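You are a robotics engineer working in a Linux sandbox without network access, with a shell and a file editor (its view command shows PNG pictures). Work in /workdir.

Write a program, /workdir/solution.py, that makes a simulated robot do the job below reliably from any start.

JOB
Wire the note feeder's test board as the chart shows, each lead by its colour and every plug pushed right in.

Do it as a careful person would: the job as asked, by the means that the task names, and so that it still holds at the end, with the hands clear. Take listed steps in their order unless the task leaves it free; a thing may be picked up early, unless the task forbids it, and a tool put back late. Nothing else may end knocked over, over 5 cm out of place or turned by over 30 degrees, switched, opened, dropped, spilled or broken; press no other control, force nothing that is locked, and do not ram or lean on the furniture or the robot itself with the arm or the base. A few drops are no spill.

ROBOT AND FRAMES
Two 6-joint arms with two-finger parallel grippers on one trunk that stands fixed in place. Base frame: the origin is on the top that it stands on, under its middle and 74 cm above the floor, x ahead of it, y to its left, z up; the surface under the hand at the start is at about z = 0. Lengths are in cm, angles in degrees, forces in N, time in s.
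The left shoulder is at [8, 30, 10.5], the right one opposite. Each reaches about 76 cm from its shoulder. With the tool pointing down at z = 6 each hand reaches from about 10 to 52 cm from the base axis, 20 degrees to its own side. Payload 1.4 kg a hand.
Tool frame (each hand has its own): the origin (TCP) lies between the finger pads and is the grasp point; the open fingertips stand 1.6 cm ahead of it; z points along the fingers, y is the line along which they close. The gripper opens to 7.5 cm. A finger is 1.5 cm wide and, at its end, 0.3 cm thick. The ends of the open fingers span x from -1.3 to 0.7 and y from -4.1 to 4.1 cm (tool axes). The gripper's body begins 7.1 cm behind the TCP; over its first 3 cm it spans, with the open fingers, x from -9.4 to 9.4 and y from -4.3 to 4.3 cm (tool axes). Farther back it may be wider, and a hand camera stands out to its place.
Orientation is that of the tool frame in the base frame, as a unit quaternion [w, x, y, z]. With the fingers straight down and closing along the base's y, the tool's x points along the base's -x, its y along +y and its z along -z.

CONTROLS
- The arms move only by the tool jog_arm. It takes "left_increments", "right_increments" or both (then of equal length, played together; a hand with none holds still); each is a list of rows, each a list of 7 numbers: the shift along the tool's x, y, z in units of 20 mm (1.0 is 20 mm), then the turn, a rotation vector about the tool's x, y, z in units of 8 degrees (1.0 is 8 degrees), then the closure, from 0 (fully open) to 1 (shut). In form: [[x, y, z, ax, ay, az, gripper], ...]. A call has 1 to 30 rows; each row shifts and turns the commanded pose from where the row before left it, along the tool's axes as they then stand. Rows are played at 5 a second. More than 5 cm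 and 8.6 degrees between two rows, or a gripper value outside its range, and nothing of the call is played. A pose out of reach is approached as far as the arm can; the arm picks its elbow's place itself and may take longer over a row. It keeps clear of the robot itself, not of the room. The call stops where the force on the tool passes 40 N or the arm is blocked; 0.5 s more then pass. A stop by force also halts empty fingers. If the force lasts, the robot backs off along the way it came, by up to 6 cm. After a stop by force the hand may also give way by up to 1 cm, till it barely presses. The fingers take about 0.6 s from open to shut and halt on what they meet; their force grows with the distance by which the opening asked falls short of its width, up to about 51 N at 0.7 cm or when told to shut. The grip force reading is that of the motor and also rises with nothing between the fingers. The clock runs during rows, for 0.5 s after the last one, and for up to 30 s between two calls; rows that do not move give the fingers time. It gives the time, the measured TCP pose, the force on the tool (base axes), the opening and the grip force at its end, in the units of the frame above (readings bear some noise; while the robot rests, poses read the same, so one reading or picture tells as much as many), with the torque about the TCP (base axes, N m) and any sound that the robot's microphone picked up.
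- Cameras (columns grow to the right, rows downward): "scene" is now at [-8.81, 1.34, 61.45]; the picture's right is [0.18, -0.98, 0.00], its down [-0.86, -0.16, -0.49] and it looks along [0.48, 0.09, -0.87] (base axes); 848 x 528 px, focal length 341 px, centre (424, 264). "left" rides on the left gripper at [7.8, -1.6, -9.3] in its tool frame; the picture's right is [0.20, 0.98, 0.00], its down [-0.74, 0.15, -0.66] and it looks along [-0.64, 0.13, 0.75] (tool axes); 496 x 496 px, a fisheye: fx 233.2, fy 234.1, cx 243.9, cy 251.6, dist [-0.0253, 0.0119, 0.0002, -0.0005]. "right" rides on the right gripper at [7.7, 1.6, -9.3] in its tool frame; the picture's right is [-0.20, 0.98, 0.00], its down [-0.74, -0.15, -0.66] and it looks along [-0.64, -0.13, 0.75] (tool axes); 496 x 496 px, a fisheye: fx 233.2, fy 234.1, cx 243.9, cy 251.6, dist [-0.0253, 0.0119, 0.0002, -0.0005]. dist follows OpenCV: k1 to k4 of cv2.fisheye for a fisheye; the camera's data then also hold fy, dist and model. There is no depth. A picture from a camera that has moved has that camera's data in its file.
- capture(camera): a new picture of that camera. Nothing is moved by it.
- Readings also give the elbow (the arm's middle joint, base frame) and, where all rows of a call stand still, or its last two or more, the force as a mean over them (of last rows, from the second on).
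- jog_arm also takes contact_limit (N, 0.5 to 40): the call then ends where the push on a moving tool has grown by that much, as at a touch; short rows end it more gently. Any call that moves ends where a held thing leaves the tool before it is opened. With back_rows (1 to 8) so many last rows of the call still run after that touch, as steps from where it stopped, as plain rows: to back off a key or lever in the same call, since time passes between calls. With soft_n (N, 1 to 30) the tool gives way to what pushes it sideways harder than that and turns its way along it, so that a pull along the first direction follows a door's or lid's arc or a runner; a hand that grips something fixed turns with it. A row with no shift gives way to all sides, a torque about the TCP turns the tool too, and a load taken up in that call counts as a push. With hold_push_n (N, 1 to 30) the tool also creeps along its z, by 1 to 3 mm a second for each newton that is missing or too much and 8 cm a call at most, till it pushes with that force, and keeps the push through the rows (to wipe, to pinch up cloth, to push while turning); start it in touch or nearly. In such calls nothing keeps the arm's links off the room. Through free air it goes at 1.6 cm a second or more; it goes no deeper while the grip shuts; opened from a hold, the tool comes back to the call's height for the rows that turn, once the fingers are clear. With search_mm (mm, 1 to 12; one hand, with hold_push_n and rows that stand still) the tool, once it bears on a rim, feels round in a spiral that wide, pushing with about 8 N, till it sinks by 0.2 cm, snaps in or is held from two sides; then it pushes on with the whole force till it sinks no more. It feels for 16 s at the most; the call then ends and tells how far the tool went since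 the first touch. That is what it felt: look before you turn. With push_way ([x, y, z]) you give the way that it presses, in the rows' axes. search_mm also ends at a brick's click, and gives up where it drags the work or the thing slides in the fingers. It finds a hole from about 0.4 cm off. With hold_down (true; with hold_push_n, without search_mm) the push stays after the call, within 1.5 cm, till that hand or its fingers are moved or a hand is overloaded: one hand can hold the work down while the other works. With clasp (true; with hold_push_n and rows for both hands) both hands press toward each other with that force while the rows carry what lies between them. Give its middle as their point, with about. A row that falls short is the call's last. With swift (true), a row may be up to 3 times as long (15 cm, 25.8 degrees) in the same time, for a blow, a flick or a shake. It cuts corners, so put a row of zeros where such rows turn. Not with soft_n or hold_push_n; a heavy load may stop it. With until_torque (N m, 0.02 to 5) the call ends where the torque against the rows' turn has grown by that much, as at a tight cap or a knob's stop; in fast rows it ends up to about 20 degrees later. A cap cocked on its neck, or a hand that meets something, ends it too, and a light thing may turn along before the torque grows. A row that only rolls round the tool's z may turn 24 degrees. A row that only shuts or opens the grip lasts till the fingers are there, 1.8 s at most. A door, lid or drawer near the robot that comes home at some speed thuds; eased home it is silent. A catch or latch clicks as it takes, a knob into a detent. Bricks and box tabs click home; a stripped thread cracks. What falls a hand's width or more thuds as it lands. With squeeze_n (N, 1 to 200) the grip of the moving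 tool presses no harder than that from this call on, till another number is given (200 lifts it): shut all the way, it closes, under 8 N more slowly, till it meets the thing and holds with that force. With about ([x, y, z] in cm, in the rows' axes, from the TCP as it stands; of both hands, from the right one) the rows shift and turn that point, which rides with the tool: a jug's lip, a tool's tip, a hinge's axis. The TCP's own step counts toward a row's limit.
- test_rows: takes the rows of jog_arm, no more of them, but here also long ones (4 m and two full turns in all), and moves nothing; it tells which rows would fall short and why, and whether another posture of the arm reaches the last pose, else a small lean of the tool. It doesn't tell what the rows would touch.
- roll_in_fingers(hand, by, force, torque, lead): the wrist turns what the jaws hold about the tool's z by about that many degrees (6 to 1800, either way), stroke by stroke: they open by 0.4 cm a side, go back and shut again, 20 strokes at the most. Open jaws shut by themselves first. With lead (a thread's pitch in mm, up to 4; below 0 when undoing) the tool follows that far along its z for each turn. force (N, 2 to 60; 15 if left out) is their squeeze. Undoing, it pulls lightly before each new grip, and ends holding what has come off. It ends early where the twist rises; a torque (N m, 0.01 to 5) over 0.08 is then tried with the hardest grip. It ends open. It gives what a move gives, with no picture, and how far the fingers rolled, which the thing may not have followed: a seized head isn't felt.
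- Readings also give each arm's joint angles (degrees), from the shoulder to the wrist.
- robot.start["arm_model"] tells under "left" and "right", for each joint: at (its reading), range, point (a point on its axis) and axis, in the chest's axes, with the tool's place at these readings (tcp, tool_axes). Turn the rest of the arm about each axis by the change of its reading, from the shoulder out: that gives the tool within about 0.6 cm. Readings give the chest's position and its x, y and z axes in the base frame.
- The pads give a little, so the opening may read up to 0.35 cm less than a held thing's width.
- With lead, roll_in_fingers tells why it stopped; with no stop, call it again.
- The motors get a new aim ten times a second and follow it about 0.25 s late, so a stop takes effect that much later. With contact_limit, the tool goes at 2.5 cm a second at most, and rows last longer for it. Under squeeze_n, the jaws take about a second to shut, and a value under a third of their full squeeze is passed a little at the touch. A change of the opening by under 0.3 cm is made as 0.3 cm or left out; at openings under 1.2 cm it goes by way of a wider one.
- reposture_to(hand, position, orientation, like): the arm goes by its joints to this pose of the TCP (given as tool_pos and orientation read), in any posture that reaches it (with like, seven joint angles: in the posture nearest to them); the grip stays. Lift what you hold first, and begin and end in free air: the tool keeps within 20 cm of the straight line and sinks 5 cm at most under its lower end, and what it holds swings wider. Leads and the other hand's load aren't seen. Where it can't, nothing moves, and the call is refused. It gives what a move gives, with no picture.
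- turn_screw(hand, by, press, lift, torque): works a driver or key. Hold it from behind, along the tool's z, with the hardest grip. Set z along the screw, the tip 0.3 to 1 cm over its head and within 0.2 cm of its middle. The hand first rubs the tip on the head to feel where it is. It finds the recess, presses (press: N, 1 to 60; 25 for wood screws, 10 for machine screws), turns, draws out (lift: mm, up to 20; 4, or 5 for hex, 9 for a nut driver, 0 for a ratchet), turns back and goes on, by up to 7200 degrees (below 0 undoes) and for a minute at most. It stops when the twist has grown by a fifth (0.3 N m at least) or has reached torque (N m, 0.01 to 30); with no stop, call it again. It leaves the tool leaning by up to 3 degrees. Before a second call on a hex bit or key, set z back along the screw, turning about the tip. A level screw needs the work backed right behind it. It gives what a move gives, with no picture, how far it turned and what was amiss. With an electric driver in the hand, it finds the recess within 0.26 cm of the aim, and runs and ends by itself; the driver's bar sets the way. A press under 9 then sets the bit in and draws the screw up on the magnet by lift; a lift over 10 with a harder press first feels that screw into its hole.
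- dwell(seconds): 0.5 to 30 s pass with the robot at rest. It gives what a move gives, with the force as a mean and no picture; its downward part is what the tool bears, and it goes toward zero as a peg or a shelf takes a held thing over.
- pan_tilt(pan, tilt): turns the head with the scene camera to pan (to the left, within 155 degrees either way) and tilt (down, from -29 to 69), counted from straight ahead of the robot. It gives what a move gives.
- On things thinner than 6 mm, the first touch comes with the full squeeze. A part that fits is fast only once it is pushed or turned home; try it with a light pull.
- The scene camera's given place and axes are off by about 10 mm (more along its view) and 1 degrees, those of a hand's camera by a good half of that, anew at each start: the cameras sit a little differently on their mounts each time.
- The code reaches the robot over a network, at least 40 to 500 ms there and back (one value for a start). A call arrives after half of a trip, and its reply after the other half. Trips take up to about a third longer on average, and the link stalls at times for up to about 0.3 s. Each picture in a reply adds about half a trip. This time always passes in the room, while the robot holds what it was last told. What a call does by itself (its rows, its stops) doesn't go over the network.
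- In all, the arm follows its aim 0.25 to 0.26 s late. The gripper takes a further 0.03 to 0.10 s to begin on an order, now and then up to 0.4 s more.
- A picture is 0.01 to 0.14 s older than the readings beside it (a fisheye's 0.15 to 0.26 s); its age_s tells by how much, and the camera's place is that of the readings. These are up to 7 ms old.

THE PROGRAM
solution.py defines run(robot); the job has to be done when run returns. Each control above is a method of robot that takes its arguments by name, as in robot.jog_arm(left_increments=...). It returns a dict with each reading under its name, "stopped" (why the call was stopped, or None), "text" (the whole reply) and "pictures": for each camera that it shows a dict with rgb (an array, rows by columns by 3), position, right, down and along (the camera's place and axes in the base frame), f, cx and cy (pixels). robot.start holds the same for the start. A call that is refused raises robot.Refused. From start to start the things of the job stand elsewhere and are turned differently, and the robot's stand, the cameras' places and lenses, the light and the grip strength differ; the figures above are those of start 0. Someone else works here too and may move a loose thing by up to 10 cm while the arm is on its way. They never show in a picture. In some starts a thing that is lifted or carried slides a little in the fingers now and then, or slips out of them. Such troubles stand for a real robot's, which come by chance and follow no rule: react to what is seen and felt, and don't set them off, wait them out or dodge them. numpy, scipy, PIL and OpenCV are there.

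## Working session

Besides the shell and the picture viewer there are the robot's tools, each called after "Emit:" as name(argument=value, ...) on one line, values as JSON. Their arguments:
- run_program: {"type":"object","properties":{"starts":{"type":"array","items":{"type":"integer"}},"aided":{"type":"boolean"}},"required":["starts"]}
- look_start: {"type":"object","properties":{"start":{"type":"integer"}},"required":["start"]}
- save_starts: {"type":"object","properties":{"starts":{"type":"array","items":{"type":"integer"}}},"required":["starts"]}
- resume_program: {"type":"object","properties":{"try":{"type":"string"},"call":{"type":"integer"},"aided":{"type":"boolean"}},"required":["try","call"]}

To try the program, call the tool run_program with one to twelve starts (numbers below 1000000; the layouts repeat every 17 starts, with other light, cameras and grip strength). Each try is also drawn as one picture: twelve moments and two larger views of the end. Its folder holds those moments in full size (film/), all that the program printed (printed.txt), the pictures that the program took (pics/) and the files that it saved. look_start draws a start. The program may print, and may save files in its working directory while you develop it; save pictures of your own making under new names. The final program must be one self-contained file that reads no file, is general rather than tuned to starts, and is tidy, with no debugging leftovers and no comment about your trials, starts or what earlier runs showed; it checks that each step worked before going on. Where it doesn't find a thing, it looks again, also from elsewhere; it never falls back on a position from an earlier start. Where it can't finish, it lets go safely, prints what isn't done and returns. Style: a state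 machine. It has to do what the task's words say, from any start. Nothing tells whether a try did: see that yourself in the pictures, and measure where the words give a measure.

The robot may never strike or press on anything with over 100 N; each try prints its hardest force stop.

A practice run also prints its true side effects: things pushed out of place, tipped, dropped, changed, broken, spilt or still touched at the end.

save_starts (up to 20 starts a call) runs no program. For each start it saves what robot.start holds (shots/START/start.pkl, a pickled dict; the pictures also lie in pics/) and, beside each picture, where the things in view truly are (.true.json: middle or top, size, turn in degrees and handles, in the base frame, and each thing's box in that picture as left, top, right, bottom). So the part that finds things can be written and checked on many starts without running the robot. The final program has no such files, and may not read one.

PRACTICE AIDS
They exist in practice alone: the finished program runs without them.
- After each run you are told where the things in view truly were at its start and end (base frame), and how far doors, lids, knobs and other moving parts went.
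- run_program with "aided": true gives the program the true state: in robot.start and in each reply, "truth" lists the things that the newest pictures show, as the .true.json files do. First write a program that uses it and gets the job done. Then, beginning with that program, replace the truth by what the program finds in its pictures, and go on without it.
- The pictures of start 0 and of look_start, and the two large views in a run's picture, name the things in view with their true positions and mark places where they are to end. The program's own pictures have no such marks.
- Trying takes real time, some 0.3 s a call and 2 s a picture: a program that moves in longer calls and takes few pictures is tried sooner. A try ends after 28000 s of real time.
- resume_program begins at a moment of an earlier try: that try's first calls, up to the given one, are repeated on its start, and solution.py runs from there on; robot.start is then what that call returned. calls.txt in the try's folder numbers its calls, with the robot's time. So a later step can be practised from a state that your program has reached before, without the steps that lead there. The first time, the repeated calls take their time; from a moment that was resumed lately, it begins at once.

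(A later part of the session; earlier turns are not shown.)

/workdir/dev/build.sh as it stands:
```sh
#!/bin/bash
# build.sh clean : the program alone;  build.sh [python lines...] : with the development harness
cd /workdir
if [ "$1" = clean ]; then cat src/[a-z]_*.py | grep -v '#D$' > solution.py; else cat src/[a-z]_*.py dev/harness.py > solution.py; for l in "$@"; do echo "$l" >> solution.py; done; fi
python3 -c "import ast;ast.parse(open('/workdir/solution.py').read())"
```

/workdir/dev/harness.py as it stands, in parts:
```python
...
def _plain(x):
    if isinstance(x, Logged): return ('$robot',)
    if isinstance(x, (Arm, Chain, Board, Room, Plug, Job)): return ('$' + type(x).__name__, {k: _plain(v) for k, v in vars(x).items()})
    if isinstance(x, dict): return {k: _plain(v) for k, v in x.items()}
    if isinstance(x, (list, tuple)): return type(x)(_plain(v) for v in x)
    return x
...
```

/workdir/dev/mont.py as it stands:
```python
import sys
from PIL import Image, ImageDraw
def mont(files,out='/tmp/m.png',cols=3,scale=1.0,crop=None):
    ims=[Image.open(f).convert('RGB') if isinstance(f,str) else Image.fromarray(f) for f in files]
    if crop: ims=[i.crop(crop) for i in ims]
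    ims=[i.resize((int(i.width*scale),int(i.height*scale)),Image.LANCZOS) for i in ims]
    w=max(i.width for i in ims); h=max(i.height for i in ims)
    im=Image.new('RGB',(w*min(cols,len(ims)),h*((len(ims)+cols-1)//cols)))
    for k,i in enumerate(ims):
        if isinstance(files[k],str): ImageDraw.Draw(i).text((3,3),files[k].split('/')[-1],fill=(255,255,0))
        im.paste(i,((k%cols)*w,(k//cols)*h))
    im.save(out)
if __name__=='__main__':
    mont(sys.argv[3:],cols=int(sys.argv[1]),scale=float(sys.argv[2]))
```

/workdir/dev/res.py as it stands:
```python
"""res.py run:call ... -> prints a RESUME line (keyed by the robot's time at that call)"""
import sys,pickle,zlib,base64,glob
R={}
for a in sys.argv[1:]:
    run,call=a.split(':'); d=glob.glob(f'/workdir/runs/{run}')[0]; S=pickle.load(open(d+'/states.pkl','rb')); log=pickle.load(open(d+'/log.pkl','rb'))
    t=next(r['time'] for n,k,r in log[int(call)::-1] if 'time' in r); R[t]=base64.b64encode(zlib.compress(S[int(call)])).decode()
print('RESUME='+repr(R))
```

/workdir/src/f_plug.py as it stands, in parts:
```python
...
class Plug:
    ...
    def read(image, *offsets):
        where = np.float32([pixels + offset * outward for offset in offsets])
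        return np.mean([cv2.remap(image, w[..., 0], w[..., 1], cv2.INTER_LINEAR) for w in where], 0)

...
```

```bash
cd /workdir && cat src/c_view.py src/d_board.py src/e_room.py
```

```text
# ----------------------------------------------------------------------------------- cameras

class View:
    """A picture with its camera; a hand camera's pose comes from the arm's calibration."""

    def __init__(self, picture, arm=None):
        self.rgb = picture["rgb"]
        self.focal = np.array([picture["f"], picture.get("fy", picture["f"])])
        self.centre = np.array([picture["cx"], picture["cy"]])
        self.dist = picture["dist"] if picture.get("model") == "fisheye" else None
        self.p = np.array(picture["position"], float)
        self.R = Rotation.from_matrix(np.column_stack([picture[k] for k in ("right", "down", "along")])).as_matrix()
        self.arm, self.cache = arm, {}
        self.tag = picture.get('tag')  #D
        if arm:
            tool = self.R @ arm.mount[1].T
            reading = arm.chain.inverse(self.p - tool @ arm.mount[0], tool, arm.reading)
            arm.track(arm.reading if reading is None else reading)
            self.q, self.width = arm.q, arm.width
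            self.update()

    def update(self):
        self.p, self.R = self.arm.camera_pose(self.q)

    def bend(self, angle):
        return 1 + sum(k * angle ** (2 * i + 2) for i, k in enumerate(self.dist))

    def project(self, points):
        local = (points - self.p) @ self.R
        if self.dist is None:
            return local[..., :2] / np.maximum(local[..., 2:], 1e-3) * self.focal + self.centre
        radius = np.maximum(np.linalg.norm(local[..., :2], axis=-1, keepdims=True), 1e-9)
        angle = np.minimum(np.arctan2(radius, local[..., 2:]), 1.5)
        return local[..., :2] / radius * angle * self.bend(angle) * self.focal + self.centre

    def ray(self, pixels):
        flat = (np.asarray(pixels, float) - self.centre) / self.focal
        if self.dist is None:
            return unit(np.concatenate([flat, np.ones_like(flat[..., :1])], -1)) @ self.R.T
        radius = np.maximum(np.linalg.norm(flat, axis=-1, keepdims=True), 1e-9)
        angle = radius
        for _ in range(5):
            angle = radius / self.bend(angle)
        return np.concatenate([flat / radius * np.sin(angle), np.cos(angle)], -1) @ self.R.T

    def hit(self, pixels, z):
        """Where the rays through these pixels meet the level z."""
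        ray = self.ray(pixels)
        return self.p + ray * (z - self.p[2]) / ray[..., 2:]

    def sample(self, image, points):
        where = self.project(points).astype(np.float32)
        return cv2.remap(image, where[..., 0], where[..., 1], cv2.INTER_LINEAR)

    def level(self, image, centre, reach, step):
        """The image as seen from above on the level of centre; rows run along y, columns along x."""
        return self.sample(image, level_grid(centre, reach, step))

    def cached(self, key, make):
        if key not in self.cache:
            self.cache[key] = make()
        return self.cache[key]

    def logs(self):
        """Log brightness of green, and the log ratios red to green and green to blue."""
        def make():
            red, green, blue = cv2.split(np.log(cv2.GaussianBlur(self.rgb.astype(np.float32), (0, 0), 0.6) + 8))
            return green, red - green, green - blue
        return self.cached("logs", make)

    def hue(self, colour):
        """For each pixel, from 0 to 1, how much it has this lead colour."""
        def make():
            level, rg, gb = self.logs()
            if colour == "red":
                return ramp(rg - 0.5 * gb, 0.15, 0.75)
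            if colour == "yellow":
                return ramp(gb - np.abs(rg), 0.38, 1.1)
            if colour == "blue":
                return ramp(-rg - gb, -0.1, 0.6)
            purple = cv2.GaussianBlur(rg - gb, (0, 0), 0.7)
            table = cv2.medianBlur(np.uint8(255 * ramp(purple, -0.28, -0.13)), 41) * np.float32(0.15 / 255) - 0.28
            return ramp(purple - table, 0.03, 0.15) * ramp(level, 4.85, 4.4) * ramp(np.abs(rg - 0.08), 0.3, 0.18)
        return self.cached(colour, make)

    def edges(self):
        """At twice the size, the colour gradient's products xx, xy and yy, as shares of the strongest nearby."""
        def make():
            large = cv2.GaussianBlur(cv2.resize(self.rgb.astype(np.float32), None, fx=2, fy=2, interpolation=cv2.INTER_CUBIC), (0, 0), 1.0)
            dy, dx = np.gradient(large, axis=(0, 1))
            products = np.dstack([(a * b).sum(2) for a, b in ((dx, dx), (dx, dy), (dy, dy))])
            return products / (cv2.dilate(products[..., 0] + products[..., 2], np.ones((5, 5))) + 8)[..., None]
        return self.cached("edges", make)

    def crosses(self, points, solid, margin, until):
        """Whether the lines of sight to these points enter the convex solid before that share of their length."""
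        faces = ConvexHull(solid).equations
        rate = (points - self.p) @ faces[:, :3].T
        share = (margin - faces[:, :3] @ self.p - faces[:, 3]) / np.where(rate == 0, 1e-9, rate)
        return np.where(rate < 0, share, 0.0).max(1) < np.where(rate < 0, until, share).min(1).clip(None, until)

    def own_solids(self):
        p, R = self.arm.pose(self.q)
        return [p + solid @ R.T for solid in gripper_solids(self.width)]

    def sees(self, points, screens=()):
        """Whether these points lie in the picture, hidden neither by the camera's own hand nor by the screens."""
        free = np.linalg.norm(self.project(points) - self.centre, axis=1) < 0.49 * self.rgb.shape[1]
        for solids, margin in ((self.own_solids(), 0.0), (screens, 0.1)):
            for solid in solids:
                free &= ~self.crosses(points, solid, margin, 0.98)
        return free

    def hidden(self, solids, border=0):
        """Mask of the pixels that these convex solids cover, widened by so many pixels."""
        mask = np.zeros(self.rgb.shape[:2], np.uint8)
        for corners in solids:
            edges = np.array([np.linspace(a, b, 5) for a, b in itertools.combinations(corners, 2)])
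            cv2.fillConvexPoly(mask, cv2.convexHull(self.project(edges.reshape(-1, 3)).round().astype(np.int32)), 1)
        return cv2.dilate(mask, np.ones((2 * border + 1, 2 * border + 1), np.uint8))

    def clear(self):
        """1 where the picture shows the room, 0 on the camera's own gripper and outside its lens."""
        def make():
            if self.arm is None:
                return np.ones(self.rgb.shape[:2], np.float32)
            own = self.hidden(self.own_solids(), 1)
            rows, columns = np.indices(own.shape)
            lens = np.hypot(columns - self.centre[0], rows - self.centre[1]) < 0.495 * own.shape[1]
            return (lens & (own == 0)).astype(np.float32)
        return self.cached("clear", make)


def level_grid(centre, reach, step):
    ticks = np.arange(-round(reach / step), round(reach / step) + 1) * step
    x, y = np.meshgrid(ticks, ticks)
    return centre + np.stack([x, y, 0 * x], -1)


def peak(scores):
    """Row and column of the highest score, to a fraction of a cell; None at the border."""
    j, i = np.unravel_index(scores.argmax(), scores.shape)
    if not (0 < j < scores.shape[0] - 1 and 0 < i < scores.shape[1] - 1):
        return None
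    lines = scores[j - 1:j + 2, i], scores[j, i - 1:i + 2]
    return np.array([j, i]) + [(a - c) / min(2 * (a + c - 2 * b), -1e-9) for a, b, c in lines]


# --------------------------------------------------------------------------- board and chart

BOARD_HALF = np.array([18.0, 10.5])
BOARD_TOP = 2.7
BLOCK_HALF = np.array([5.15, 1.3])
BLOCK_TOP = 4.7
BLOCKS = [(u, v) for v in (3, -3) for u in (-9, 9)]
SOCKETS = {"BATTERY +": (-11, 3), "BATTERY -": (-7, 3), "MOTOR -": (7, 3), "MOTOR +": (11, 3),
           "SWITCH IN": (-11, -3), "SWITCH OUT": (-7, -3), "BUTTON IN": (7, -3), "BUTTON OUT": (11, -3)}
RING_RADIUS = 0.62
COLOURS = ("red", "yellow", "black", "blue")


class Board:
    """The board's pose: u runs to its right, v to its far side."""

    def __init__(self, x, y, yaw):
        self.centre, self.yaw = np.array([x, y, 0.0]), yaw
        self.axes = np.column_stack([heading(yaw), heading(yaw + 90), UP])

    def point(self, u, v, z=0.0):
        return self.centre + self.axes @ (u, v, z)

    def local(self, points):
        return (points - self.centre) @ self.axes

    def socket(self, name):
        return self.point(*SOCKETS[name], BLOCK_TOP)

    def beyond(self, points):
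        """How far points lie outside the board's outline; below 0 over the board."""
        return (np.abs(self.local(points)[..., :2]) - BOARD_HALF).max(-1)

    def beyond_blocks(self, points):
        local = self.local(points)[..., None, :2]
        return (np.abs(local - BLOCKS) - BLOCK_HALF).max(-1).min(-1)


def locate_board(view, centre, reach, yaws):
    """Match the orange top and the four white blocks; gives the best pose and a score up to 1."""
    step, half = 0.3, 23.1
    _, rg, gb = view.logs()
    warmth = np.clip(rg + gb, 0.05, 0.9)
    seen = view.level(warmth, centre, reach + 15, 1.0)[view.level(view.clear(), centre, reach + 15, 1.0) > 0.9]
    if seen.size < 100:
        return None, 0.0
    divide = seen.mean()
    for _ in range(5):
        divide = (seen[seen >= divide].mean() + seen[seen <= divide].mean()) / 2
    orange = np.clip((warmth - divide) / (0.3 * divide), -1, 1) * view.clear()
    maps = [view.level(orange, at_height(centre, z), reach + half, step) for z in (BOARD_TOP, BLOCK_TOP)]
    grid, best = level_grid(np.zeros(3), half, step), (-1.0, None)
    for yaw in yaws:
        board = Board(0, 0, yaw)
        edge, block = board.beyond(grid), board.beyond_blocks(grid)
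        score = 0
        for image, (plus, minus) in zip(maps, (((edge < 0) & (edge > -2), (edge > 0) & (edge < 2)),
                                               ((block > 0.3) & (block < 1.8), block < 0))):
            pattern = (plus / plus.sum() - minus / minus.sum()).astype(np.float32)
            score = score + cv2.matchTemplate(image, pattern, cv2.TM_CCORR) / 4
        j, i = np.unravel_index(score.argmax(), score.shape)
        if score[j, i] > best[0]:
            x, y, _ = level_grid(centre, reach, step)[j, i]
            best = float(score[j, i]), Board(x, y, yaw)
    return best[1], best[0]


def find_ring(view, where, reach):
    """The pixel of the socket ring within reach of this place, or None."""
    step, half = 0.04, 0.88
    radius = np.linalg.norm(level_grid(np.zeros(3), half, step), axis=-1)
    pattern = ramp(radius, RING_RADIUS - 0.06, RING_RADIUS + 0.06).astype(np.float32)
    green = view.level(view.rgb[..., 1].astype(np.float32), where, reach + half, step)
    scores = cv2.matchTemplate(green, pattern, cv2.TM_CCOEFF_NORMED)
    cell = peak(scores)
    if cell is None or scores.max() < 0.75:
        return None
    point = where + step * np.r_[cell[::-1] - scores.shape[0] // 2, 0]
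    return view.project(point) if view.level(view.clear(), point, half, 0.2).min() > 0.5 else None


def find_rings(view, board, reach, names=SOCKETS):
    found = {name: find_ring(view, board.socket(name), reach) for name in names}
    return {name: pixel for name, pixel in found.items() if pixel is not None}


def fingertip_points(view):
    p, R = view.arm.pose(view.q)
    return p + np.array([FINGER_APEX + (0, side * (view.width / 2 + APEX_INSET), 0) for side in (-1, 1)]) @ R.T


def find_fingertips(views):
    """Pixels of the two fingertips, which stay dark and in place while the room behind them changes."""
    bright = np.percentile([view.rgb[..., 1] for view in views], 80, axis=0).astype(np.float32)
    left, top = views[0].project(fingertip_points(views[0])).mean(0).round().astype(int) - (95, 40)
    window = cv2.resize(bright[top:top + 75, left:left + 190], None, fx=4, fy=4, interpolation=cv2.INTER_CUBIC)
    labels, _ = ndimage.label(window < (np.percentile(window[-40:], 10) + np.percentile(window, 60)) / 2)
    found, sizes = np.unique(labels[-1][labels[-1] > 0], return_counts=True)
    if len(found) < 2:
        return None
    tips = []
    for label in found[np.argsort(sizes)[-2:]]:
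        rows, columns = np.nonzero(labels == label)
        tips.append((columns[rows <= rows.min() + 5].mean(), rows.min()))
    return (np.array(sorted(tips)) - 1.5) / 4 + (left, top)


def calibrate(arm, sightings, fingertips, board, move_board):
    """Fit the arm's errors (and the board's pose) to the rings seen; gives the board and the misses in pixels."""
    count, first = len(arm.errors), sightings[0][0]

    def unpack(x):
        arm.errors = x[:count] * arm.SPREAD
        return Board(*(np.r_[board.centre[:2], board.yaw] + x[count:])) if move_board else board

    def misses(x):
        placed, out = unpack(x), []
        for view, rings in sightings:
            view.update()
            out.append(view.project(np.array([placed.socket(name) for name in rings])) - list(rings.values()))
        return np.vstack(out)

    def residuals(x):
        miss = misses(x) / 0.7
        tips = (first.project(fingertip_points(first)) - fingertips) / 0.2
        return np.r_[(miss / (1 + (miss ** 2).sum(1, keepdims=True) / 6) ** 0.3).ravel(), tips.ravel(), x[:count]]

    x = least_squares(residuals, np.r_[arm.errors / arm.SPREAD, np.zeros(3 * move_board)], max_nfev=25).x
    return unpack(x), np.linalg.norm(misses(x), axis=1)


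def fit_arm(arm, views, board, move_board):
    """Calibrate the arm from these views of the board; gives the board's pose."""
    fingertips = find_fingertips(views)
    rough = [locate_board(view, board.centre, 6, board.yaw + np.arange(-8, 9, 2))[0] for view in views]
    rings = [find_rings(view, pose, 1.5) if pose else {} for view, pose in zip(views, rough)]
    for least in (4, 2, 2):
        sightings = [(view, seen) for view, seen in zip(views, rings) if len(seen) >= least]
        if fingertips is None or len(sightings) < len(views) / 2:
            raise Setback(f"the {arm.name} camera did not show enough of the sockets and its fingertips")
        board, misses = calibrate(arm, sightings, fingertips, board, move_board)
        for view in views:
            view.update()
        rings = [find_rings(view, board, 0.5) for view in views]
    note("  calibrated", arm.name, len(sightings), len(misses), np.sqrt(np.mean(misses ** 2)), arm.errors)  #D
    if len(sightings) < 0.75 * len(views) or np.median(misses) > 1.2:
        raise Setback(f"the {arm.name} camera's views of the sockets do not agree")
    return board


def read_chart(view):
    """The sockets of each lead's colour and the pose of the chart's foot, or None."""
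    level, rg, gb = view.logs()
    discs = np.float32([[(0.502 + u / 36, 0.5 - v / 12.8) for u, v in SOCKETS.values()]])
    for warmth in np.arange(0.3, 0.75, 0.05):
        for outline in cv2.findContours(np.uint8(rg + gb > warmth), cv2.RETR_LIST, cv2.CHAIN_APPROX_SIMPLE)[0]:
            hull = cv2.convexHull(outline)
            panel = np.float32(cv2.approxPolyDP(hull, 0.02 * cv2.arcLength(hull, True), True)[:, 0])
            if len(panel) != 4 or cv2.contourArea(outline) < max(4000, 0.9 * cv2.contourArea(panel)):
                continue
            panel = panel if cv2.contourArea(panel, True) > 0 else panel[::-1]
            panel = np.roll(panel, -panel.sum(1).argmin(), 0)
            to_picture = cv2.getPerspectiveTransform(np.float32([(0, 0), (1, 0), (1, 1), (0, 1)]), panel)
            wiring = {colour: [] for colour in COLOURS}
            for name, (x, y) in zip(SOCKETS, cv2.perspectiveTransform(discs, to_picture)[0].round().astype(int)):
                shares = {colour: view.hue(colour)[y, x] for colour in COLOURS if colour != "black"}
                shares["black"] = 0.5 * (level[y, x] < np.median(level[y - 8:y + 9, x - 8:x + 9]) - 0.5)
                if max(shares.values()) >= 0.5:
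                    wiring[max(shares, key=shares.get)].append(name)
            if all(len(ends) == 2 for ends in wiring.values()):
                right, left = view.hit(panel[2:], 1.4)
                return wiring, Board(*(left + right)[:2] / 2, yaw_of(right - left))
    return None


# -------------------------------------------------------------------------- room and travel

# What stands on the board, as (u, v, half size along u, half size along v, top).
FIXTURES = ([(0, 0, *BOARD_HALF, BOARD_TOP), (-8.3, 7.7, 3, 2.2, 5), (7.8, 7.7, 4, 2.2, 6.1),
             (-8.3, -7.5, 2, 1.8, 5), (8, -7.5, 2, 2, 5)]
            + [(u, v, *BLOCK_HALF, BLOCK_TOP) for u, v in BLOCKS])
FIXTURE_COLOURS = [("blue", "black"), ("yellow", "black"), ("red", "black"), ("black",)]
SEATED_TOP = 8.4
CORD_TOP = 11.0


class Room:
    """What the hands have to keep clear of, and ways for them to travel."""

    def __init__(self, board, chart, arms):
        self.board, self.chart = board, chart
        self.posts = [(np.zeros(2), 6.0, 70.0)] + [(arm.base[:2], 7.0, 18.0) for arm in arms]
        self.seated = {}                          # socket name: colour of the plug in it
        self.leash = None                         # (anchor, length) that the held plug's cord allows
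        self.other_hand = None                    # search tree of the hand that stands still nearby
        self.random = np.random.default_rng(0)

    def fixed_clearance(self, points):
        """Distance from each point to the chart, the wall behind it and the robot's posts."""
        u, v, z = np.moveaxis(self.chart.local(points), -1, 0)
        gaps = [np.maximum(np.maximum(abs(u) - 22, 0.9 * (0.45 * z - v) - 1.5), z - 28), 17 - v]
        gaps += [np.maximum(np.linalg.norm(points[..., :2] - axis, axis=-1) - radius, z - top)
                 for axis, radius, top in self.posts]
        return np.min(gaps, 0)

    def clearance(self, points, cords=False):
        """Distance from each point to the nearest obstacle; with cords, also to the arching cords."""
        size = (2.5, 2.5, CORD_TOP) if cords else (0.6, 0.6, SEATED_TOP)
        u, v, z = np.moveaxis(self.board.local(points), -1, 0)
        gaps = [np.maximum(np.maximum(abs(u - bu) - du, abs(v - bv) - dv), z - top)
                for bu, bv, du, dv, top in FIXTURES + [(*SOCKETS[name], *size) for name in self.seated]]
        return np.min([z, self.fixed_clearance(points), *gaps], 0)

    def anchor(self, colour):
        """Where the cord of this colour rises from a seated plug, if it does."""
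        return next((at_height(self.board.socket(name), SEATED_TOP) for name, tint in self.seated.items() if tint == colour), None)

    def may_lie_at(self, point, colour):
        """Whether a loose plug of this colour can be at this point."""
        anchor = self.anchor(colour)
        return (min(math.dist(point[:2], axis) for axis, _, _ in self.posts) > 11
                and (anchor is None or math.dist(point, anchor) < CORD_LENGTH + 3))

    def slack(self, arm, q, gap):
        """Room to spare beyond gap at these joint vectors, the leash included."""
        points = arm.outline(q)
        spare = self.clearance(points, cords=True).min(-1) - gap
        if self.other_hand:
            spare = np.minimum(spare, self.other_hand.query(points, distance_upper_bound=9)[0].min(-1) - gap)
        if self.leash and arm.load:
            anchor, length = self.leash
            p, R = arm.pose(q)
            spare = np.minimum(spare, length - np.linalg.norm(p + R @ arm.load.rear - anchor, axis=-1))
        return spare

    def route(self, arm, goal, gap=2.5):
        """Joint vectors by way of which the arm gets to goal without touching anything."""
        def passable(path):
            q = np.vstack([np.linspace(a, b, 3 + int(np.abs(b - a).max() / 0.07)) for a, b in zip(path, path[1:])])
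            near_end = [np.abs(q - end).max(1) / 0.1 + min(0.0, self.slack(arm, end, gap)) for end in (path[0], goal)]
            return (self.slack(arm, q, gap) >= np.minimum(0.0, np.min(near_end, 0)) - 0.3).all()

        if passable([arm.q, goal]):
            return []
        for spread, stops in itertools.product((0.12, 0.25, 0.45), ([0.5], [0.2, 0.8])):
            along = arm.q + np.outer(stops, goal - arm.q)
            ways = along + self.random.normal(0, spread, (150, 1, 6))
            ways = ways[(arm.chain.margin(ways) > 3).all(1) & (self.slack(arm, ways, gap) > 0).all(1)]
            for way in sorted(ways, key=lambda way: np.abs(way - along).sum())[:25]:
                if passable([arm.q, *way, goal]):
                    return list(way)
        raise Setback(f"no free way for the {arm.name} arm")

    def travel(self, arm, goal, beside=None, **options):
        """Take the arm to goal, keeping clear also of the arm that stands beside it."""
        self.other_hand = beside and cKDTree(beside.outline())
        try:
            arm.go(goal, self.route(arm, goal), **options)
        finally:
            self.other_hand = None

    def viewpoints(self, arm, target, near, far):
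        """Joint vectors that give the hand camera a free view of target, and the lines of sight."""
        low, high = np.radians([(-40, -40, 20, -40, 35, -112), (40, 75, 150, 84, 145, 112)])
        q = self.random.uniform(low, high, (30000, 6))
        q[:, 0] += math.radians(yaw_of(target - arm.base)) * arm.chain.axes[0, 2]
        p, R = arm.camera_pose(q)
        sight, distance = unit(target - p), np.linalg.norm(target - p, axis=1)
        local = np.einsum("ni,nij->nj", sight, R)
        good = (near < distance) & (distance < far) & (local[:, 1] < -0.25) & (local[:, 2] > cosd(42))
        good &= sight[:, 2] < -0.55
        q, sight = q[good][:400], sight[good][:400]
        good = self.slack(arm, q, 3.0) > 0
        return q[good], sight[good]
```

```bash
cd /workdir && cat src/f_plug.py; cat dev/off.py dev/show.py dev/fits.py
```

```text
# ------------------------------------------------------------------------------------- plugs

# Along a plug's axis, counted from the middle of its body toward the pin.
PLUG_TIP, PLUG_FACE, PLUG_SHOULDER, PLUG_REAR = 2.65, 1.25, -1.25, -2.35
PLUG_RADIUS = 0.6
CORD_LENGTH = 28.5

# Points of the outline: place on the axis, radius, angle from the side toward the pin's end, whether the body's colour ends there.
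OUTLINE = np.array([(place, radius, angle if side else 180 - angle, coloured) for side in (0, 1) for place, radius, angle, coloured in
                    [(place, PLUG_RADIUS, 0, 1) for place in np.linspace(-1.05, 1.05, 7)]
                    + [(-1.55, 0.41, 0, 1), (-1.85, 0.36, 0, 1), (-2.15, 0.31, 0, 1), (-2.6, 0.18, 0, 1)]
                    + [(PLUG_FACE, PLUG_RADIUS - 0.02, angle, 1) for angle in (30, 42, 54, 66)]
                    + [(PLUG_SHOULDER, PLUG_RADIUS - 0.02, -28, 1)]
                    + [(1.75, 0.2, 0, 0), (1.95, 0.2, 0, 0), (2.15, 0.2, 0, 0), (2.35, 0.17, 0, 0), (2.55, 0.13, 0, 0),
                       (PLUG_TIP, 0.1, 75, 0)]])


class Plug:
    """What is known of a plug's pose: middle of the body, way of the pin, and their covariance."""

    def __init__(self, centre, axis, shift=0.0, swing=0.0):
        self.centre, self.axis, self.doubt = np.array(centre, float), unit(axis), np.zeros((6, 6))
        self.quality = 0.0                        # how plainly its last picture showed it
        self.loosen(shift, swing)

    def at(self, place):
        return self.centre + place * self.axis

    @property
    def tip(self):
        return self.at(PLUG_TIP)

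    @property
    def rear(self):
        return self.at(PLUG_REAR)

    def loosen(self, shift, swing, way=None):
        """Allow for a further shift (along way, if given) and a further swing in degrees."""
        self.doubt[:3, :3] += shift ** 2 * (np.eye(3) if way is None else np.outer(way, way))
        self.doubt[3:, 3:] += math.radians(swing) ** 2 * (np.eye(3) - np.outer(self.axis, self.axis))
        return self

    def out_of(self, p, R):
        """This pose, given in the frame p, R, as seen from outside it."""
        plug, both = Plug(p + R @ self.centre, R @ self.axis), np.kron(np.eye(2), R)
        plug.doubt = both @ self.doubt @ both.T
        return plug

    def into(self, p, R):
        return self.out_of(-R.T @ p, R.T)

    def copy(self):
        return self.out_of(np.zeros(3), np.eye(3))

    def learn(self, place, way, point, error):
        """Take in that this place of the axis lies level with point, measured along way."""
        row = np.r_[way, place * way]
        gain = self.doubt @ row / (row @ self.doubt @ row + error ** 2)
        change = gain * (way @ (point - self.at(place)))
        self.centre, self.axis = self.centre + change[:3], unit(self.axis + change[3:])
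        self.doubt = self.doubt - np.outer(gain, row @ self.doubt)
        return self

    def between_pads(self, p, R, places, error=0.03):
        """Take in that these places of the axis lie midway between the pads of a tool."""
        for place in places:
            self.learn(place, R[:, 1], p, error)
        return self


def holding(grasp, centre, axis, closing):
    """The tool pose at which a plug held as grasp has this centre and axis, the pads closing along closing."""
    R = frame(axis, closing) @ frame(grasp.axis, np.array([0.0, 1, 0])).T
    return centre - R @ grasp.centre, R


def outline(view, poses):
    """For each pose (centre and axis) the points of its outline in this view, and the outward way at each."""
    centres, axes = poses[:, None, :3], unit(poses[:, None, 3:])
    sight = unit(centres - view.p)
    across = unit(np.cross(axes, sight))
    along, rim, end_on = np.cross(sight, across), np.cross(axes, across), (axes * sight).sum(-1, keepdims=True)
    place, radius, angle, _ = OUTLINE.T[..., None]
    cos, sin = np.cos(np.radians(angle)), np.sin(np.radians(angle))
    points = centres + place * axes + radius * (cos * across + sin * np.sign(end_on) * rim)
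    return points, unit(cos * (np.abs(end_on) + 0.15) * across + sin * along)


def exposed(view, pose, screens):
    """Which points of the outline neither the plug's own body nor a hand nor these solids hide."""
    points = outline(view, pose[None])[0][0]
    plug = Plug(pose[:3], pose[3:])
    sides = [unit(np.cross(plug.axis, plug.centre - view.p))]
    sides.append(np.cross(plug.axis, sides[0]))
    body = np.array([plug.at(place) + PLUG_RADIUS * (cosd(angle) * sides[0] + sind(angle) * sides[1])
                     for place in (PLUG_FACE, PLUG_SHOULDER) for angle in range(0, 360, 30)])
    thin = OUTLINE[:, 1] < 0.5
    inner = points + 0.2 * (plug.at(OUTLINE[:, :1]) - points)
    return view.sees(inner, screens) & ~(thin & view.crosses(points, body, 0.05, 1.1))


def outline_fit(view, colour, poses):
    """For each pose and each point of its outline: the colour inside and outside, and the edge's strength."""
    points, ways = outline(view, poses)
    pixels = view.project(points)
    outward = unit(view.project(points + 0.05 * ways) - pixels)

    def read(image, *offsets):
        where = np.float32([pixels + offset * outward for offset in offsets])
        return np.mean([cv2.remap(image, w[..., 0], w[..., 1], cv2.INTER_LINEAR) for w in where], 0)

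    hue, coloured = view.hue(colour), OUTLINE[:, 3]
    where = np.float32(2 * pixels + 0.5)
    xx, xy, yy = np.moveaxis(cv2.remap(view.edges(), where[..., 0], where[..., 1], cv2.INTER_LINEAR), -1, 0)
    x, y = outward[..., 0], outward[..., 1]
    return coloured * read(hue, -1.2, -3.0), coloured * read(hue, 1.6, 3.2), xx * x * x + 2 * xy * x * y + yy * y * y


def outline_scores(view, colour, poses, seen):
    inside, outside, edge = outline_fit(view, colour, poses)
    return (inside - outside + EDGE_WEIGHT * edge) @ seen / len(OUTLINE)


EDGE_WEIGHT = 0.8


def observe(view, colour, belief, screens=()):
    """The belief improved by this picture, or None if the plug is not seen there."""
    random = np.random.default_rng(0)
    start = np.r_[belief.centre, belief.axis]
    prior = belief.copy().loosen(0.08, 3).doubt + 1e-6 * np.eye(6)
    mean, spread, penalty = start, 1.5 * prior, np.linalg.inv(prior) / 120
    for count in [1500] + [300] * 9:
        seen = exposed(view, mean, screens)
        poses = random.multivariate_normal(mean, spread, count, method="eigh")
        scores = outline_scores(view, colour, poses, seen) - ((poses - start) @ penalty * (poses - start)).sum(1)
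        best = poses[np.argsort(scores)[-30:]]
        mean, spread = best[-15:].mean(0), 0.75 * np.cov(best.T) + 0.25 * spread * (count < 1000)
    (inside,), (outside,), (edge,) = outline_fit(view, colour, mean[None])
    fit, belief, body = Plug(mean[:3], mean[3:]), belief.copy(), seen * OUTLINE[:, 3]
    filled, framed, sharp = (share @ body / max(body.sum(), 8) for share in (inside, inside - outside, edge))
    note("    observe", view.tag, colour, np.array([filled, framed, sharp]), int(seen.sum()), fit.centre - belief.centre, np.degrees(np.cross(belief.axis, fit.axis)))  #D
    keep_fit(view, belief, fit, screens, colour, seen)  #D
    if filled * sharp < 0.1:
        return None
    for place, way, weight in zip(OUTLINE[:, 0], outline(view, mean[None])[1][0], seen * edge * (inside - outside + 0.5)):
        if weight > 0.1:
            belief.learn(place, way, fit.at(place), 0.08 / math.sqrt(weight))
    belief.quality = framed * sharp * min(1.0, seen.sum() / 30)
    return belief


def cord_follows(view, colour, plug):
    """From 0 to 1, how plainly a thin line of this colour runs on from the plug's rear."""
    image = -5 * view.logs()[0] if colour == "black" else 2 * view.hue(colour)
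    rear, ahead = view.project(plug.rear), view.project(plug.centre)
    scale = view.focal[0] / math.dist(plug.rear, view.p)
    starts, bends = np.meshgrid(np.radians(np.arange(-30, 31, 3)), np.arange(-0.24, 0.25, 0.03))
    angles = math.radians(yaw_of(rear - ahead)) + starts.reshape(-1, 1) + bends.reshape(-1, 1) * np.arange(0, 5, 0.3)
    steps = scale * np.dstack([np.cos(angles), np.sin(angles)])
    path, across = rear + 0.3 * steps.cumsum(1), 0.65 * steps[..., ::-1] * (1, -1)
    middle, *sides = (cv2.remap(image, *np.moveaxis(np.float32(path + side * across), -1, 0), cv2.INTER_LINEAR,
                                borderMode=cv2.BORDER_REPLICATE) for side in (0, 1, -1))
    return np.clip(middle - np.maximum(*sides), -0.5, 1).mean(1).max()


def spot_plugs(view, colour, room):
    """The loose plugs of this colour that lie in view, the plainest first."""
    board = room.board
    lookalikes = [fixture for fixture, tint in zip(FIXTURES[1:], FIXTURE_COLOURS) if colour in tint]
    lookalikes += [(*SOCKETS[name], 0.7, 0.7, SEATED_TOP) for name, tint in room.seated.items() if tint == colour]
    screens = [board.centre + box((u - du, u + du), (v - dv, v + dv), (BOARD_TOP, top)) @ board.axes.T
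               for u, v, du, dv, top in lookalikes]
    hue = view.hue(colour) * view.clear() * (1 - view.hidden(screens))
    thick = cv2.GaussianBlur(hue, (0, 0), 2.5) - 0.7 * cv2.GaussianBlur(hue, (0, 0), 10)
    rows, columns = np.nonzero((thick > 0.3) & (thick == ndimage.maximum_filter(thick, 13)))
    guesses = []
    for i in np.argsort(-thick[rows, columns])[:25]:
        pixel = columns[i], rows[i]
        centre, sight = view.hit(pixel, BOARD_TOP + PLUG_RADIUS), view.ray(pixel)
        if board.beyond(centre) > 0:
            centre = view.hit(pixel, PLUG_RADIUS)
        if (sight[2] < -0.6 and room.may_lie_at(centre, colour)
                and room.fixed_clearance(np.linspace(view.p, centre, 12)).min() > -1):
            poses = np.array([[*(centre + shift * heading(yaw)), *heading(yaw)]
                              for yaw in range(0, 360, 8) for shift in np.arange(-0.8, 0.9, 0.2)])
            scores = outline_scores(view, colour, poses, np.ones(len(OUTLINE)))
            guesses.append((scores.max(), poses[scores.argmax()]))
    found = []
    for _, pose in sorted(guesses, key=lambda guess: -guess[0])[:6]:
        if all(math.dist(pose[:3], other.centre) > 1.0 for other in found):
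            guess = Plug(pose[:3], pose[3:], 0.3, 14).loosen(0.5, 0, unit(pose[:3] - view.p))
            plug = observe(view, colour, guess.learn(PLUG_FACE, UP, pose[:3], 0.1), screens)
            if plug and all(math.dist(plug.centre, other.centre) > 1.0 for other in found):
                plug.quality *= cord_follows(view, colour, plug)
                found.append(plug)
    return sorted((plug for plug in found if plug.quality > 0.2), key=lambda plug: -plug.quality)


"""offline helpers: load sources and logs"""
import glob, pickle, os, sys, json
from PIL import Image, ImageDraw
for _f in sorted(glob.glob('/workdir/src/[a-z]_*.py')): exec(compile(open(_f).read(), _f, 'exec'))
from mont import mont
def note(*a): pass
def keep_fit(*a): pass
np.set_printoptions(suppress=True, linewidth=170, precision=2)
def truth(r, name): return [t for t in r.get('truth', []) if name in t['name']]
def loadlog(run):
    d = glob.glob(f'/workdir/runs/{run}')[0]
    log = pickle.load(open(d + '/log.pkl', 'rb'))
    files = {c: sorted(glob.glob(f'{d}/pics/*_{c}.png'), key=lambda f: int(os.path.basename(f).split('_')[0])) for c in ('left', 'right', 'scene')}
    for c in files:
        P = [r['pictures'][c] for n, kw, r in log if c in r.get('pictures', {})]
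        assert len(P) <= len(files[c]), (c, len(P), len(files[c]))
        for p, f in zip(P, files[c][len(files[c]) - len(P):]):
            if 'rgb' not in p: p['rgb'] = cv2.imread(f)[..., ::-1].copy()
    return log
class Fake:
    def __init__(s, start): s.start = start
def replay(run):
    log = loadlog(run); rob = Fake(log[0][2]); A = {h: Arm(rob, h) for h in ('left', 'right')}; V = []
    for i, (n, kw, r) in enumerate(log):
        if 'left_tool_pos' in r:
            for a in A.values(): a.read(r)
        if n == 'capture':
            c = kw['camera']; v = View(r['pictures'][c], A.get(c)); v.cam = c; v.truth = r.get('truth', []); v.call = i; v.raw = r['pictures'][c]; V.append(v)
    return A, V, log
def show(a, g=0.8): return ((np.asarray(a) / 255.) ** g * 255).astype(np.uint8)
def draw(v, plugs, size=110, zoom=4, g=0.7, centre=None, img=None):
    c = v.project(plugs[0].centre if centre is None else centre).round().astype(int); h = size // 2
    src = show(v.rgb, g) if img is None else np.repeat(np.uint8(img * 255)[..., None], 3, 2)
    pad = cv2.copyMakeBorder(src, 300, 300, 300, 300, cv2.BORDER_CONSTANT); c = np.clip(c, -200, 700)
    im = cv2.resize(pad[c[1] + 300 - h:c[1] + 300 + h, c[0] + 300 - h:c[0] + 300 + h], None, fx=zoom, fy=zoom, interpolation=cv2.INTER_CUBIC)
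    for P, col in zip(plugs, [(0, 255, 0), (255, 0, 255), (0, 255, 255), (255, 255, 255)] * 3):
        pts = outline(v, np.r_[P.centre, P.axis][None])[0][0]; ok = getattr(P, 'seen', np.ones(len(pts), bool))
        for x, o in zip((v.project(pts) - c + h + 0.5) * zoom - 0.5, ok): cv2.circle(im, tuple(x.round().astype(int)), 1, col if o else (90, 90, 255), -1)
    return np.ascontiguousarray(np.rot90(im, 2))
import zlib
def states(run):
    d = glob.glob(f'/workdir/runs/{run}')[0]; return pickle.load(open(d + '/states.pkl', 'rb'))
def posed(run):
    """views of a state-machine run with that run's last calibration"""
    A, V, log = replay(run); S = states(run); name, plain = pickle.loads(S[max(S)]); j = plain[1]
    for h in A: A[h].errors = j[h][1]['errors']
    b = j['room'][1]['board'][1]; B = Board(*b['centre'][:2], b['yaw'])
    for v in V:
        v.tag = v.call
        if v.arm: v.update(); v.cache.pop('clear', None)
    t = truth(log[0][2], 'board'); TB = Board(*t[0]['centre'][:2], t[0]['yaw']) if t else None
    return A, V, log, B, TB
import sys,glob,os
from mont import mont
import numpy as np
from PIL import Image, ImageDraw
def L(f,g=0.7,crop=None):
    a=np.array(Image.open(f).convert('RGB'))/255.
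    if 'scene' not in f: a=np.rot90(a,2)
    im=Image.fromarray((a**g*255).astype(np.uint8))
    if crop: im=im.crop(crop)
    ImageDraw.Draw(im).text((3,3),os.path.basename(f)[:-4],fill=(255,255,0))
    return np.array(im)
if __name__=='__main__':
    import argparse
    ap=argparse.ArgumentParser(); ap.add_argument('run'); ap.add_argument('cam'); ap.add_argument('-c',type=int,default=4); ap.add_argument('-s',type=float,default=0.8)
    ap.add_argument('-r',default='1:'); ap.add_argument('-k',default=None); ap.add_argument('-o',default='/tmp/m.png'); ap.add_argument('-n',default=None); ap.add_argument('-g',type=float,default=0.7)
    a=ap.parse_args()
    d=glob.glob(f'/workdir/runs/{a.run}*')[0]
    fs=sorted([f for c in a.cam.split(',') for f in glob.glob(f'{d}/pics/*_{c}.png')],key=lambda f:int(os.path.basename(f).split('_')[0]))
    if a.n: fs=[f for f in fs if int(os.path.basename(f).split('_')[0]) in eval(a.n)]
    else: fs=eval(f'fs[{a.r}]')
    mont([L(f,a.g,eval(a.k) if a.k else None) for f in fs],cols=a.c,scale=a.s,out=a.o); print(len(fs))
"""fits.py run tags... : draw kept fits (green seen, magenta belief)"""
exec(open('/workdir/dev/off.py').read())
import zlib
def fitviews(run):
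    log=loadlog(run); F=pickle.load(open(glob.glob(f'/workdir/runs/{run}')[0]+'/fits.pkl','rb')); out=[]
    for tag,colour,p,R,bc,ba,bd,sc,sa,vis in F:
        pics=log[tag][2]['pictures']; pic=list(pics.values())[0]; v=View(pic); v.p,v.R=p,R; v.tag=tag
        b=Plug(bc,ba); b.doubt=bd; vis=np.unpackbits(np.frombuffer(zlib.decompress(vis),np.uint8))[:v.rgb.shape[0]*v.rgb.shape[1]].reshape(v.rgb.shape[:2]).astype(np.float32)
        out.append((v,colour,b,Plug(sc,sa),vis,log[tag][2].get('truth')))
    return out
if __name__=='__main__':
    import argparse
    ap=argparse.ArgumentParser(); ap.add_argument('run'); ap.add_argument('tags'); ap.add_argument('-c',type=int,default=4); ap.add_argument('-z',type=int,default=4); ap.add_argument('-s',type=int,default=100); ap.add_argument('-u',action='store_true'); ap.add_argument('-g',type=float,default=0.7)
    a=ap.parse_args(); tags=eval('['+a.tags+']'); ims=[]; done=set()
    for v,colour,b,s,vis,_ in fitviews(a.run):
        if v.tag in tags and v.tag not in done:
            done.add(v.tag)
            im=draw(v,[s,b],a.s,a.z,g=a.g,img=v.hue(colour)*(0.4+0.6*vis) if a.u else None); cv2.putText(im,str(v.tag),(4,16),0,0.6,(255,255,0),1); ims.append(im)
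    mont(ims,cols=a.c,scale=1,out='/tmp/m.png')
```

```bash
cd /workdir && python3 - <<'E'
s=open('dev/harness.py').read()
s=s.replace("{k: _plain(v) for k, v in vars(x).items()})","{k: _plain(v) for k, v in vars(x).items() if not callable(v) or isinstance(v, Logged)})")
open('dev/harness.py','w').write(s)
E
bash dev/build.sh "$(python3 dev/res.py 020_start0:115 020_start8:116 020_start2:110)" "$(cat dev/x1.py)"; ls runs | tail -8
```

```text
019_start7
019_start8
020_start0
020_start2
020_start5
020_start8
021_start0
022_start8
```

Emit:
resume_program(try="020_start0", call=115, aided=true)

```text
start 0: the program ran to its end; ended at 303 s after 46 calls; force stops 0; side effects: fd red lead a is still touched; picture: runs/023_start0/film.png
truly, at the start (base frame, cm): red lead middle [20.0, -0.1, 0.3]; red plug middle [28.6, 4.3, 0.6], turned 99.0 degrees; red plug middle [29.8, 0.5, 0.6], turned 79.0 degrees; yellow lead middle [24.0, -5.8, 0.3]; yellow plug middle [33.4, -3.3, 0.6], turned 76.0 degrees; yellow plug middle [33.5, -7.3, 0.6], turned -80.0 degrees; blue lead middle [38.6, 50.1, 0.3]; blue plug middle [38.3, 59.9, 0.6], turned 156.0 degrees; blue plug middle [42.3, 59.1, 0.6], turned -2.0 degrees; black lead middle [18.3, -19.7, 0.3]; black plug middle [25.5, -13.2, 0.6], turned 109.0 degrees; black plug middle [27.6, -16.6, 0.6], turned -48.0 degrees; wiring chart middle [54.0, 24.4, 13.3], turned -91.0 degrees; test board middle [24.2, 28.9, 3.0], turned -91.0 degrees
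truly, at the end (base frame, cm): red lead middle [27.7, 42.2, 8.1]; red plug middle [21.4, 40.3, 9.5], turned 76.0 degrees; red plug middle [27.7, 52.2, 1.0], turned -156.0 degrees; yellow lead middle [24.0, -5.8, 0.3]; yellow plug middle [33.4, -3.3, 0.6], turned 71.0 degrees; yellow plug middle [33.5, -7.3, 0.6], turned -80.0 degrees; blue lead middle [38.6, 50.1, 0.3]; blue plug middle [38.3, 59.9, 0.6], turned 156.0 degrees; blue plug middle [42.3, 59.1, 0.6], turned -2.0 degrees; black lead middle [18.3, -19.7, 0.3]; black plug middle [25.5, -13.2, 0.6], turned 109.0 degrees; black plug middle [27.6, -16.6, 0.6], turned -48.0 degrees; test board middle [24.2, 28.9, 3.0], turned -91.0 degrees; wiring chart middle [54.0, 24.4, 13.3], turned -91.0 degrees
```

```bash
cd /workdir && grep -v 'observe\|settle' runs/023_start0/notes.txt; cat runs/023_start0/printed.txt
```

```text
STATE insert red SWITCH IN call 0 t 208.3
stroke [-0.03  0.09  4.51 -4.61 -0.01 -0.03]
PECK aim [ 0.9 -0. ] depth -0.1 kin-aim [-0.08  0.31] seen [0.89 0.32] seen-aim [-0.01  0.32] ring False [0. 0.] [-0.8 -3.  10.9] (array([-1.25,  0.09,  0.  ]), 2) axis [-1.51  0.66]
PECK aim [ 0.9 -0. ] depth -0.02 kin-aim [-0.13  0.42] seen [0.79 0.42] seen-aim [-0.11  0.42] ring False [0. 0.] [-0.1 -2.8  9.3] (array([-1.05, -0.01,  0.  ]), 1) axis [-1.53  0.45]
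PECK aim [ 0.9 -0. ] depth 0.01 kin-aim [0.03 0.3 ] seen [0.9  0.29] seen-aim [-0.    0.29] ring False [0. 0.] [-1.2 -1.5  9.8] (array([-1.25,  0.19,  0.  ]), 1) axis [-1.    0.55]
PECK aim [ 0.9 -0. ] depth 0.03 kin-aim [0.04 0.3 ] seen [0.94 0.29] seen-aim [0.04 0.29] ring False [0. 0.] [ 1.3 -1.3  8.3] (array([-1.25,  0.09,  0.  ]), 1) axis [-0.81  0.49]
PECK aim [ 0.9 -0. ] depth -0.0 kin-aim [-0.03  0.28] seen [0.94 0.28] seen-aim [0.04 0.28] ring False [0. 0.] [ 0.  -3.8  9.6] (array([-1.15,  0.09,  0.  ]), 1) axis [-0.94  0.41]
PECK aim [0.9 0.1] depth -0.0 kin-aim [0.05 0.27] seen [0.97 0.37] seen-aim [0.07 0.27] ring False [0. 0.] [-0.5 -1.6  8. ] (array([-1.35, -0.02,  0.  ]), 1) axis [-1.08  0.35]
PECK aim [0.9 0.2] depth -0.02 kin-aim [0.04 0.21] seen [0.93 0.4 ] seen-aim [0.03 0.2 ] ring False [0. 0.] [-0.2 -2.1  8.1] (array([-1.25, -0.01,  0.  ]), 2) axis [-2.27  0.4 ]
PECK aim [ 0.9 -0.1] depth 0.04 kin-aim [-0.04  0.27] seen [0.85 0.18] seen-aim [-0.05  0.28] ring False [0. 0.] [-0.2 -3.5  9.3] (array([-1.05,  0.19,  0.  ]), 2) axis [-1.1   0.28]
PECK aim [ 0.9 -0.2] depth 0.05 kin-aim [-0.01  0.42] seen [0.92 0.22] seen-aim [0.02 0.42] ring False [0. 0.] [-1.2 -1.5  9.5] (array([-1.15,  0.19,  0.  ]), 2) axis [-0.55  0.6 ]
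PECK aim [0.9  0.03] depth 0.02 kin-aim [0.03 0.27] seen [0.93 0.31] seen-aim [0.03 0.27] ring False [0. 0.] [ 0.4 -1.7  9.3] (array([-1.25,  0.09,  0.  ]), 2) axis [-1.06  0.44]
PECK aim [-0.03 -0.27] depth 0.37 kin-aim [-0.08  0.33] seen [-0.64  0.04] seen-aim [-0.61  0.32] ring True [ 0.03 -0.  ] [ 0.9 -1.1  4. ] (array([-0.15,  0.1 , -0.4 ]), 3) axis [0.13 0.47]
TRIAL 1 0.37
PECK aim [0.9  0.08] depth -0.02 kin-aim [-0.16  0.3 ] seen [0.74 0.39] seen-aim [-0.16  0.31] ring False [0. 0.] [-0.2 -1.6  8.5] (array([-1.15, -0.11,  0.  ]), 2) axis [-2.62  0.43]
PECK aim [ 0.16 -0.31] depth 0.05 kin-aim [0.01 0.34] seen [0.2  0.02] seen-aim [0.04 0.33] ring True [-0.03  0.02] [ 0.9 -2.1 10.4] (array([-0.45,  0.2 ,  0.  ]), 2) axis [-1.44  0.22]
PECK aim [-0.04 -0.33] depth 0.47 kin-aim [-0.05  0.39] seen [-0.7   0.04] seen-aim [-0.66  0.37] ring True [0.01 0.01] [ 1.4 -2.4  5.1] (array([-0.15,  0.1 , -0.4 ]), 3) axis [0.98 0.7 ]
TRIAL 2 0.47
PECK aim [0.9  0.03] depth -0.0 kin-aim [0.15 0.37] seen [1.05 0.4 ] seen-aim [0.15 0.37] ring False [0. 0.] [-1.1 -0.8  6.5] (array([-1.35, -0.02,  0.  ]), 3) axis [-1.68  0.53]
PECK aim [-0.15 -0.37] depth 0.49 kin-aim [0.06 0.39] seen [-0.67  0.05] seen-aim [-0.52  0.42] ring True [ 0.04 -0.03] [-0.2 -1.3  3.9] (array([-0.15,  0.1 , -0.5 ]), 3) axis [1.74 0.65]
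TRIAL 1 0.49
PECK aim [ 0.9  -0.13] depth 0.0 kin-aim [0.06 0.4 ] seen [0.94 0.25] seen-aim [0.04 0.38] ring False [0. 0.] [ 0.1 -2.7  8.3] (array([-1.25,  0.19,  0.  ]), 3) axis [-0.45  0.56]
PECK aim [-0.04 -0.38] depth 0.43 kin-aim [-0.02  0.43] seen [-0.62  0.04] seen-aim [-0.59  0.42] ring True [0.04 0.  ] [ 0.9 -1.   4.2] (array([-0.15,  0.1 , -0.4 ]), 3) axis [-0.43  0.52]
TRIAL 1 0.43
PECK aim [0.9  0.09] depth 0.02 kin-aim [0.09 0.31] seen [1.03 0.4 ] seen-aim [0.13 0.3 ] ring False [0. 0.] [ 1.2 -1.9  8.6] (array([-1.25, -0.01,  0.  ]), 3) axis [-0.59  0.57]
PECK aim [-0.13 -0.3 ] depth 0.41 kin-aim [0.06 0.38] seen [-0.64  0.04] seen-aim [-0.51  0.34] ring True [-0.03  0.03] [ 0.1 -0.7  3.4] (array([-0.15,  0.1 , -0.4 ]), 4) axis [-0.14  0.56]
TRIAL 1 0.41
```

Emit:
resume_program(try="020_start8", call=116, aided=true)

```text
start 8: the program ran to its end; ended at 402 s after 52 calls; force stops 0; side effects: fd yellow lead b is still touched; fd yellow lead is still touched; picture: runs/024_start8/film.png
truly, at the start (base frame, cm): red lead middle [27.9, 5.3, 0.3]; red plug middle [37.5, 7.3, 0.6], turned 79.0 degrees; red plug middle [37.5, 3.3, 0.6], turned -81.0 degrees; yellow lead middle [28.0, -1.2, 0.3]; yellow plug middle [37.7, 2.0, 0.6], turned 86.0 degrees; yellow plug middle [37.5, -3.5, 0.6], turned -146.0 degrees; blue lead middle [47.9, 60.0, 0.3]; blue plug middle [43.2, 68.5, 0.6], turned -174.0 degrees; blue plug middle [47.1, 69.7, 0.6], turned 29.0 degrees; black lead middle [38.8, -3.4, 0.3]; black plug middle [48.5, -5.5, 0.6], turned 61.0 degrees; black plug middle [46.8, -9.1, 0.6], turned -61.0 degrees; test board middle [33.0, 29.2, 3.0], turned -96.0 degrees; wiring chart middle [59.5, 28.0, 13.3], turned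 -92.0 degrees
truly, at the end (base frame, cm): red lead middle [27.9, 5.4, 0.3]; red plug middle [37.5, 7.3, 0.6], turned 79.0 degrees; red plug middle [37.5, 3.4, 0.6], turned -76.0 degrees; yellow lead middle [35.8, 15.0, 6.7]; yellow plug middle [39.2, 1.3, 1.0], turned -171.0 degrees; yellow plug middle [29.6, 22.3, 9.0], turned -73.0 degrees; blue lead middle [47.9, 60.0, 0.3]; black lead middle [38.8, -3.3, 0.3]; black plug middle [48.5, -5.4, 0.6], turned 39.0 degrees; black plug middle [46.7, -9.1, 0.6], turned -103.0 degrees; test board middle [33.0, 29.2, 3.0], turned -96.0 degrees; wiring chart middle [59.5, 28.0, 13.3], turned -92.0 degrees
```

Emit:
resume_program(try="020_start2", call=110, aided=true)

```text
start 2: the program ran to its end; ended at 330 s after 44 calls; force stops 0; side effects: fd yellow lead a is still touched; picture: runs/025_start2/film.png
truly, at the start (base frame, cm): red lead middle [29.1, 7.1, 0.3]; red plug middle [38.8, 8.1, 0.6], turned 73.0 degrees; red plug middle [38.3, 4.1, 0.6], turned -85.0 degrees; yellow lead middle [27.2, -2.1, 0.3]; yellow plug middle [36.6, 0.6, 0.6], turned 83.0 degrees; yellow plug middle [36.9, -3.4, 0.6], turned -74.0 degrees; blue lead middle [41.1, 59.9, 0.3]; blue plug middle [43.9, 69.3, 0.6], turned 140.0 degrees; blue plug middle [47.4, 67.3, 0.6], turned -17.0 degrees; black lead middle [28.2, -12.6, 0.3]; black plug middle [37.1, -8.5, 0.6], turned 92.0 degrees; black plug middle [38.0, -12.4, 0.6], turned -65.0 degrees; test board middle [30.6, 32.2, 3.0], turned -97.0 degrees; wiring chart middle [59.9, 34.1, 13.3], turned -84.0 degrees
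truly, at the end (base frame, cm): red lead middle [29.1, 7.2, 0.3]; red plug middle [38.8, 8.1, 0.6], turned 73.0 degrees; red plug middle [38.4, 4.2, 0.6], turned -98.0 degrees; yellow lead middle [30.8, 15.6, 12.0]; yellow plug middle [26.7, 25.2, 9.2], turned -73.0 degrees; yellow plug middle [32.8, 5.2, 1.4], turned -167.0 degrees; blue lead middle [41.1, 59.9, 0.3]; black lead middle [28.2, -12.6, 0.3]; black plug middle [37.1, -8.5, 0.6], turned 92.0 degrees; black plug middle [38.0, -12.4, 0.6], turned -65.0 degrees; test board middle [30.6, 32.2, 3.0], turned -97.0 degrees; wiring chart middle [59.9, 34.1, 13.3], turned -84.0 degrees
```

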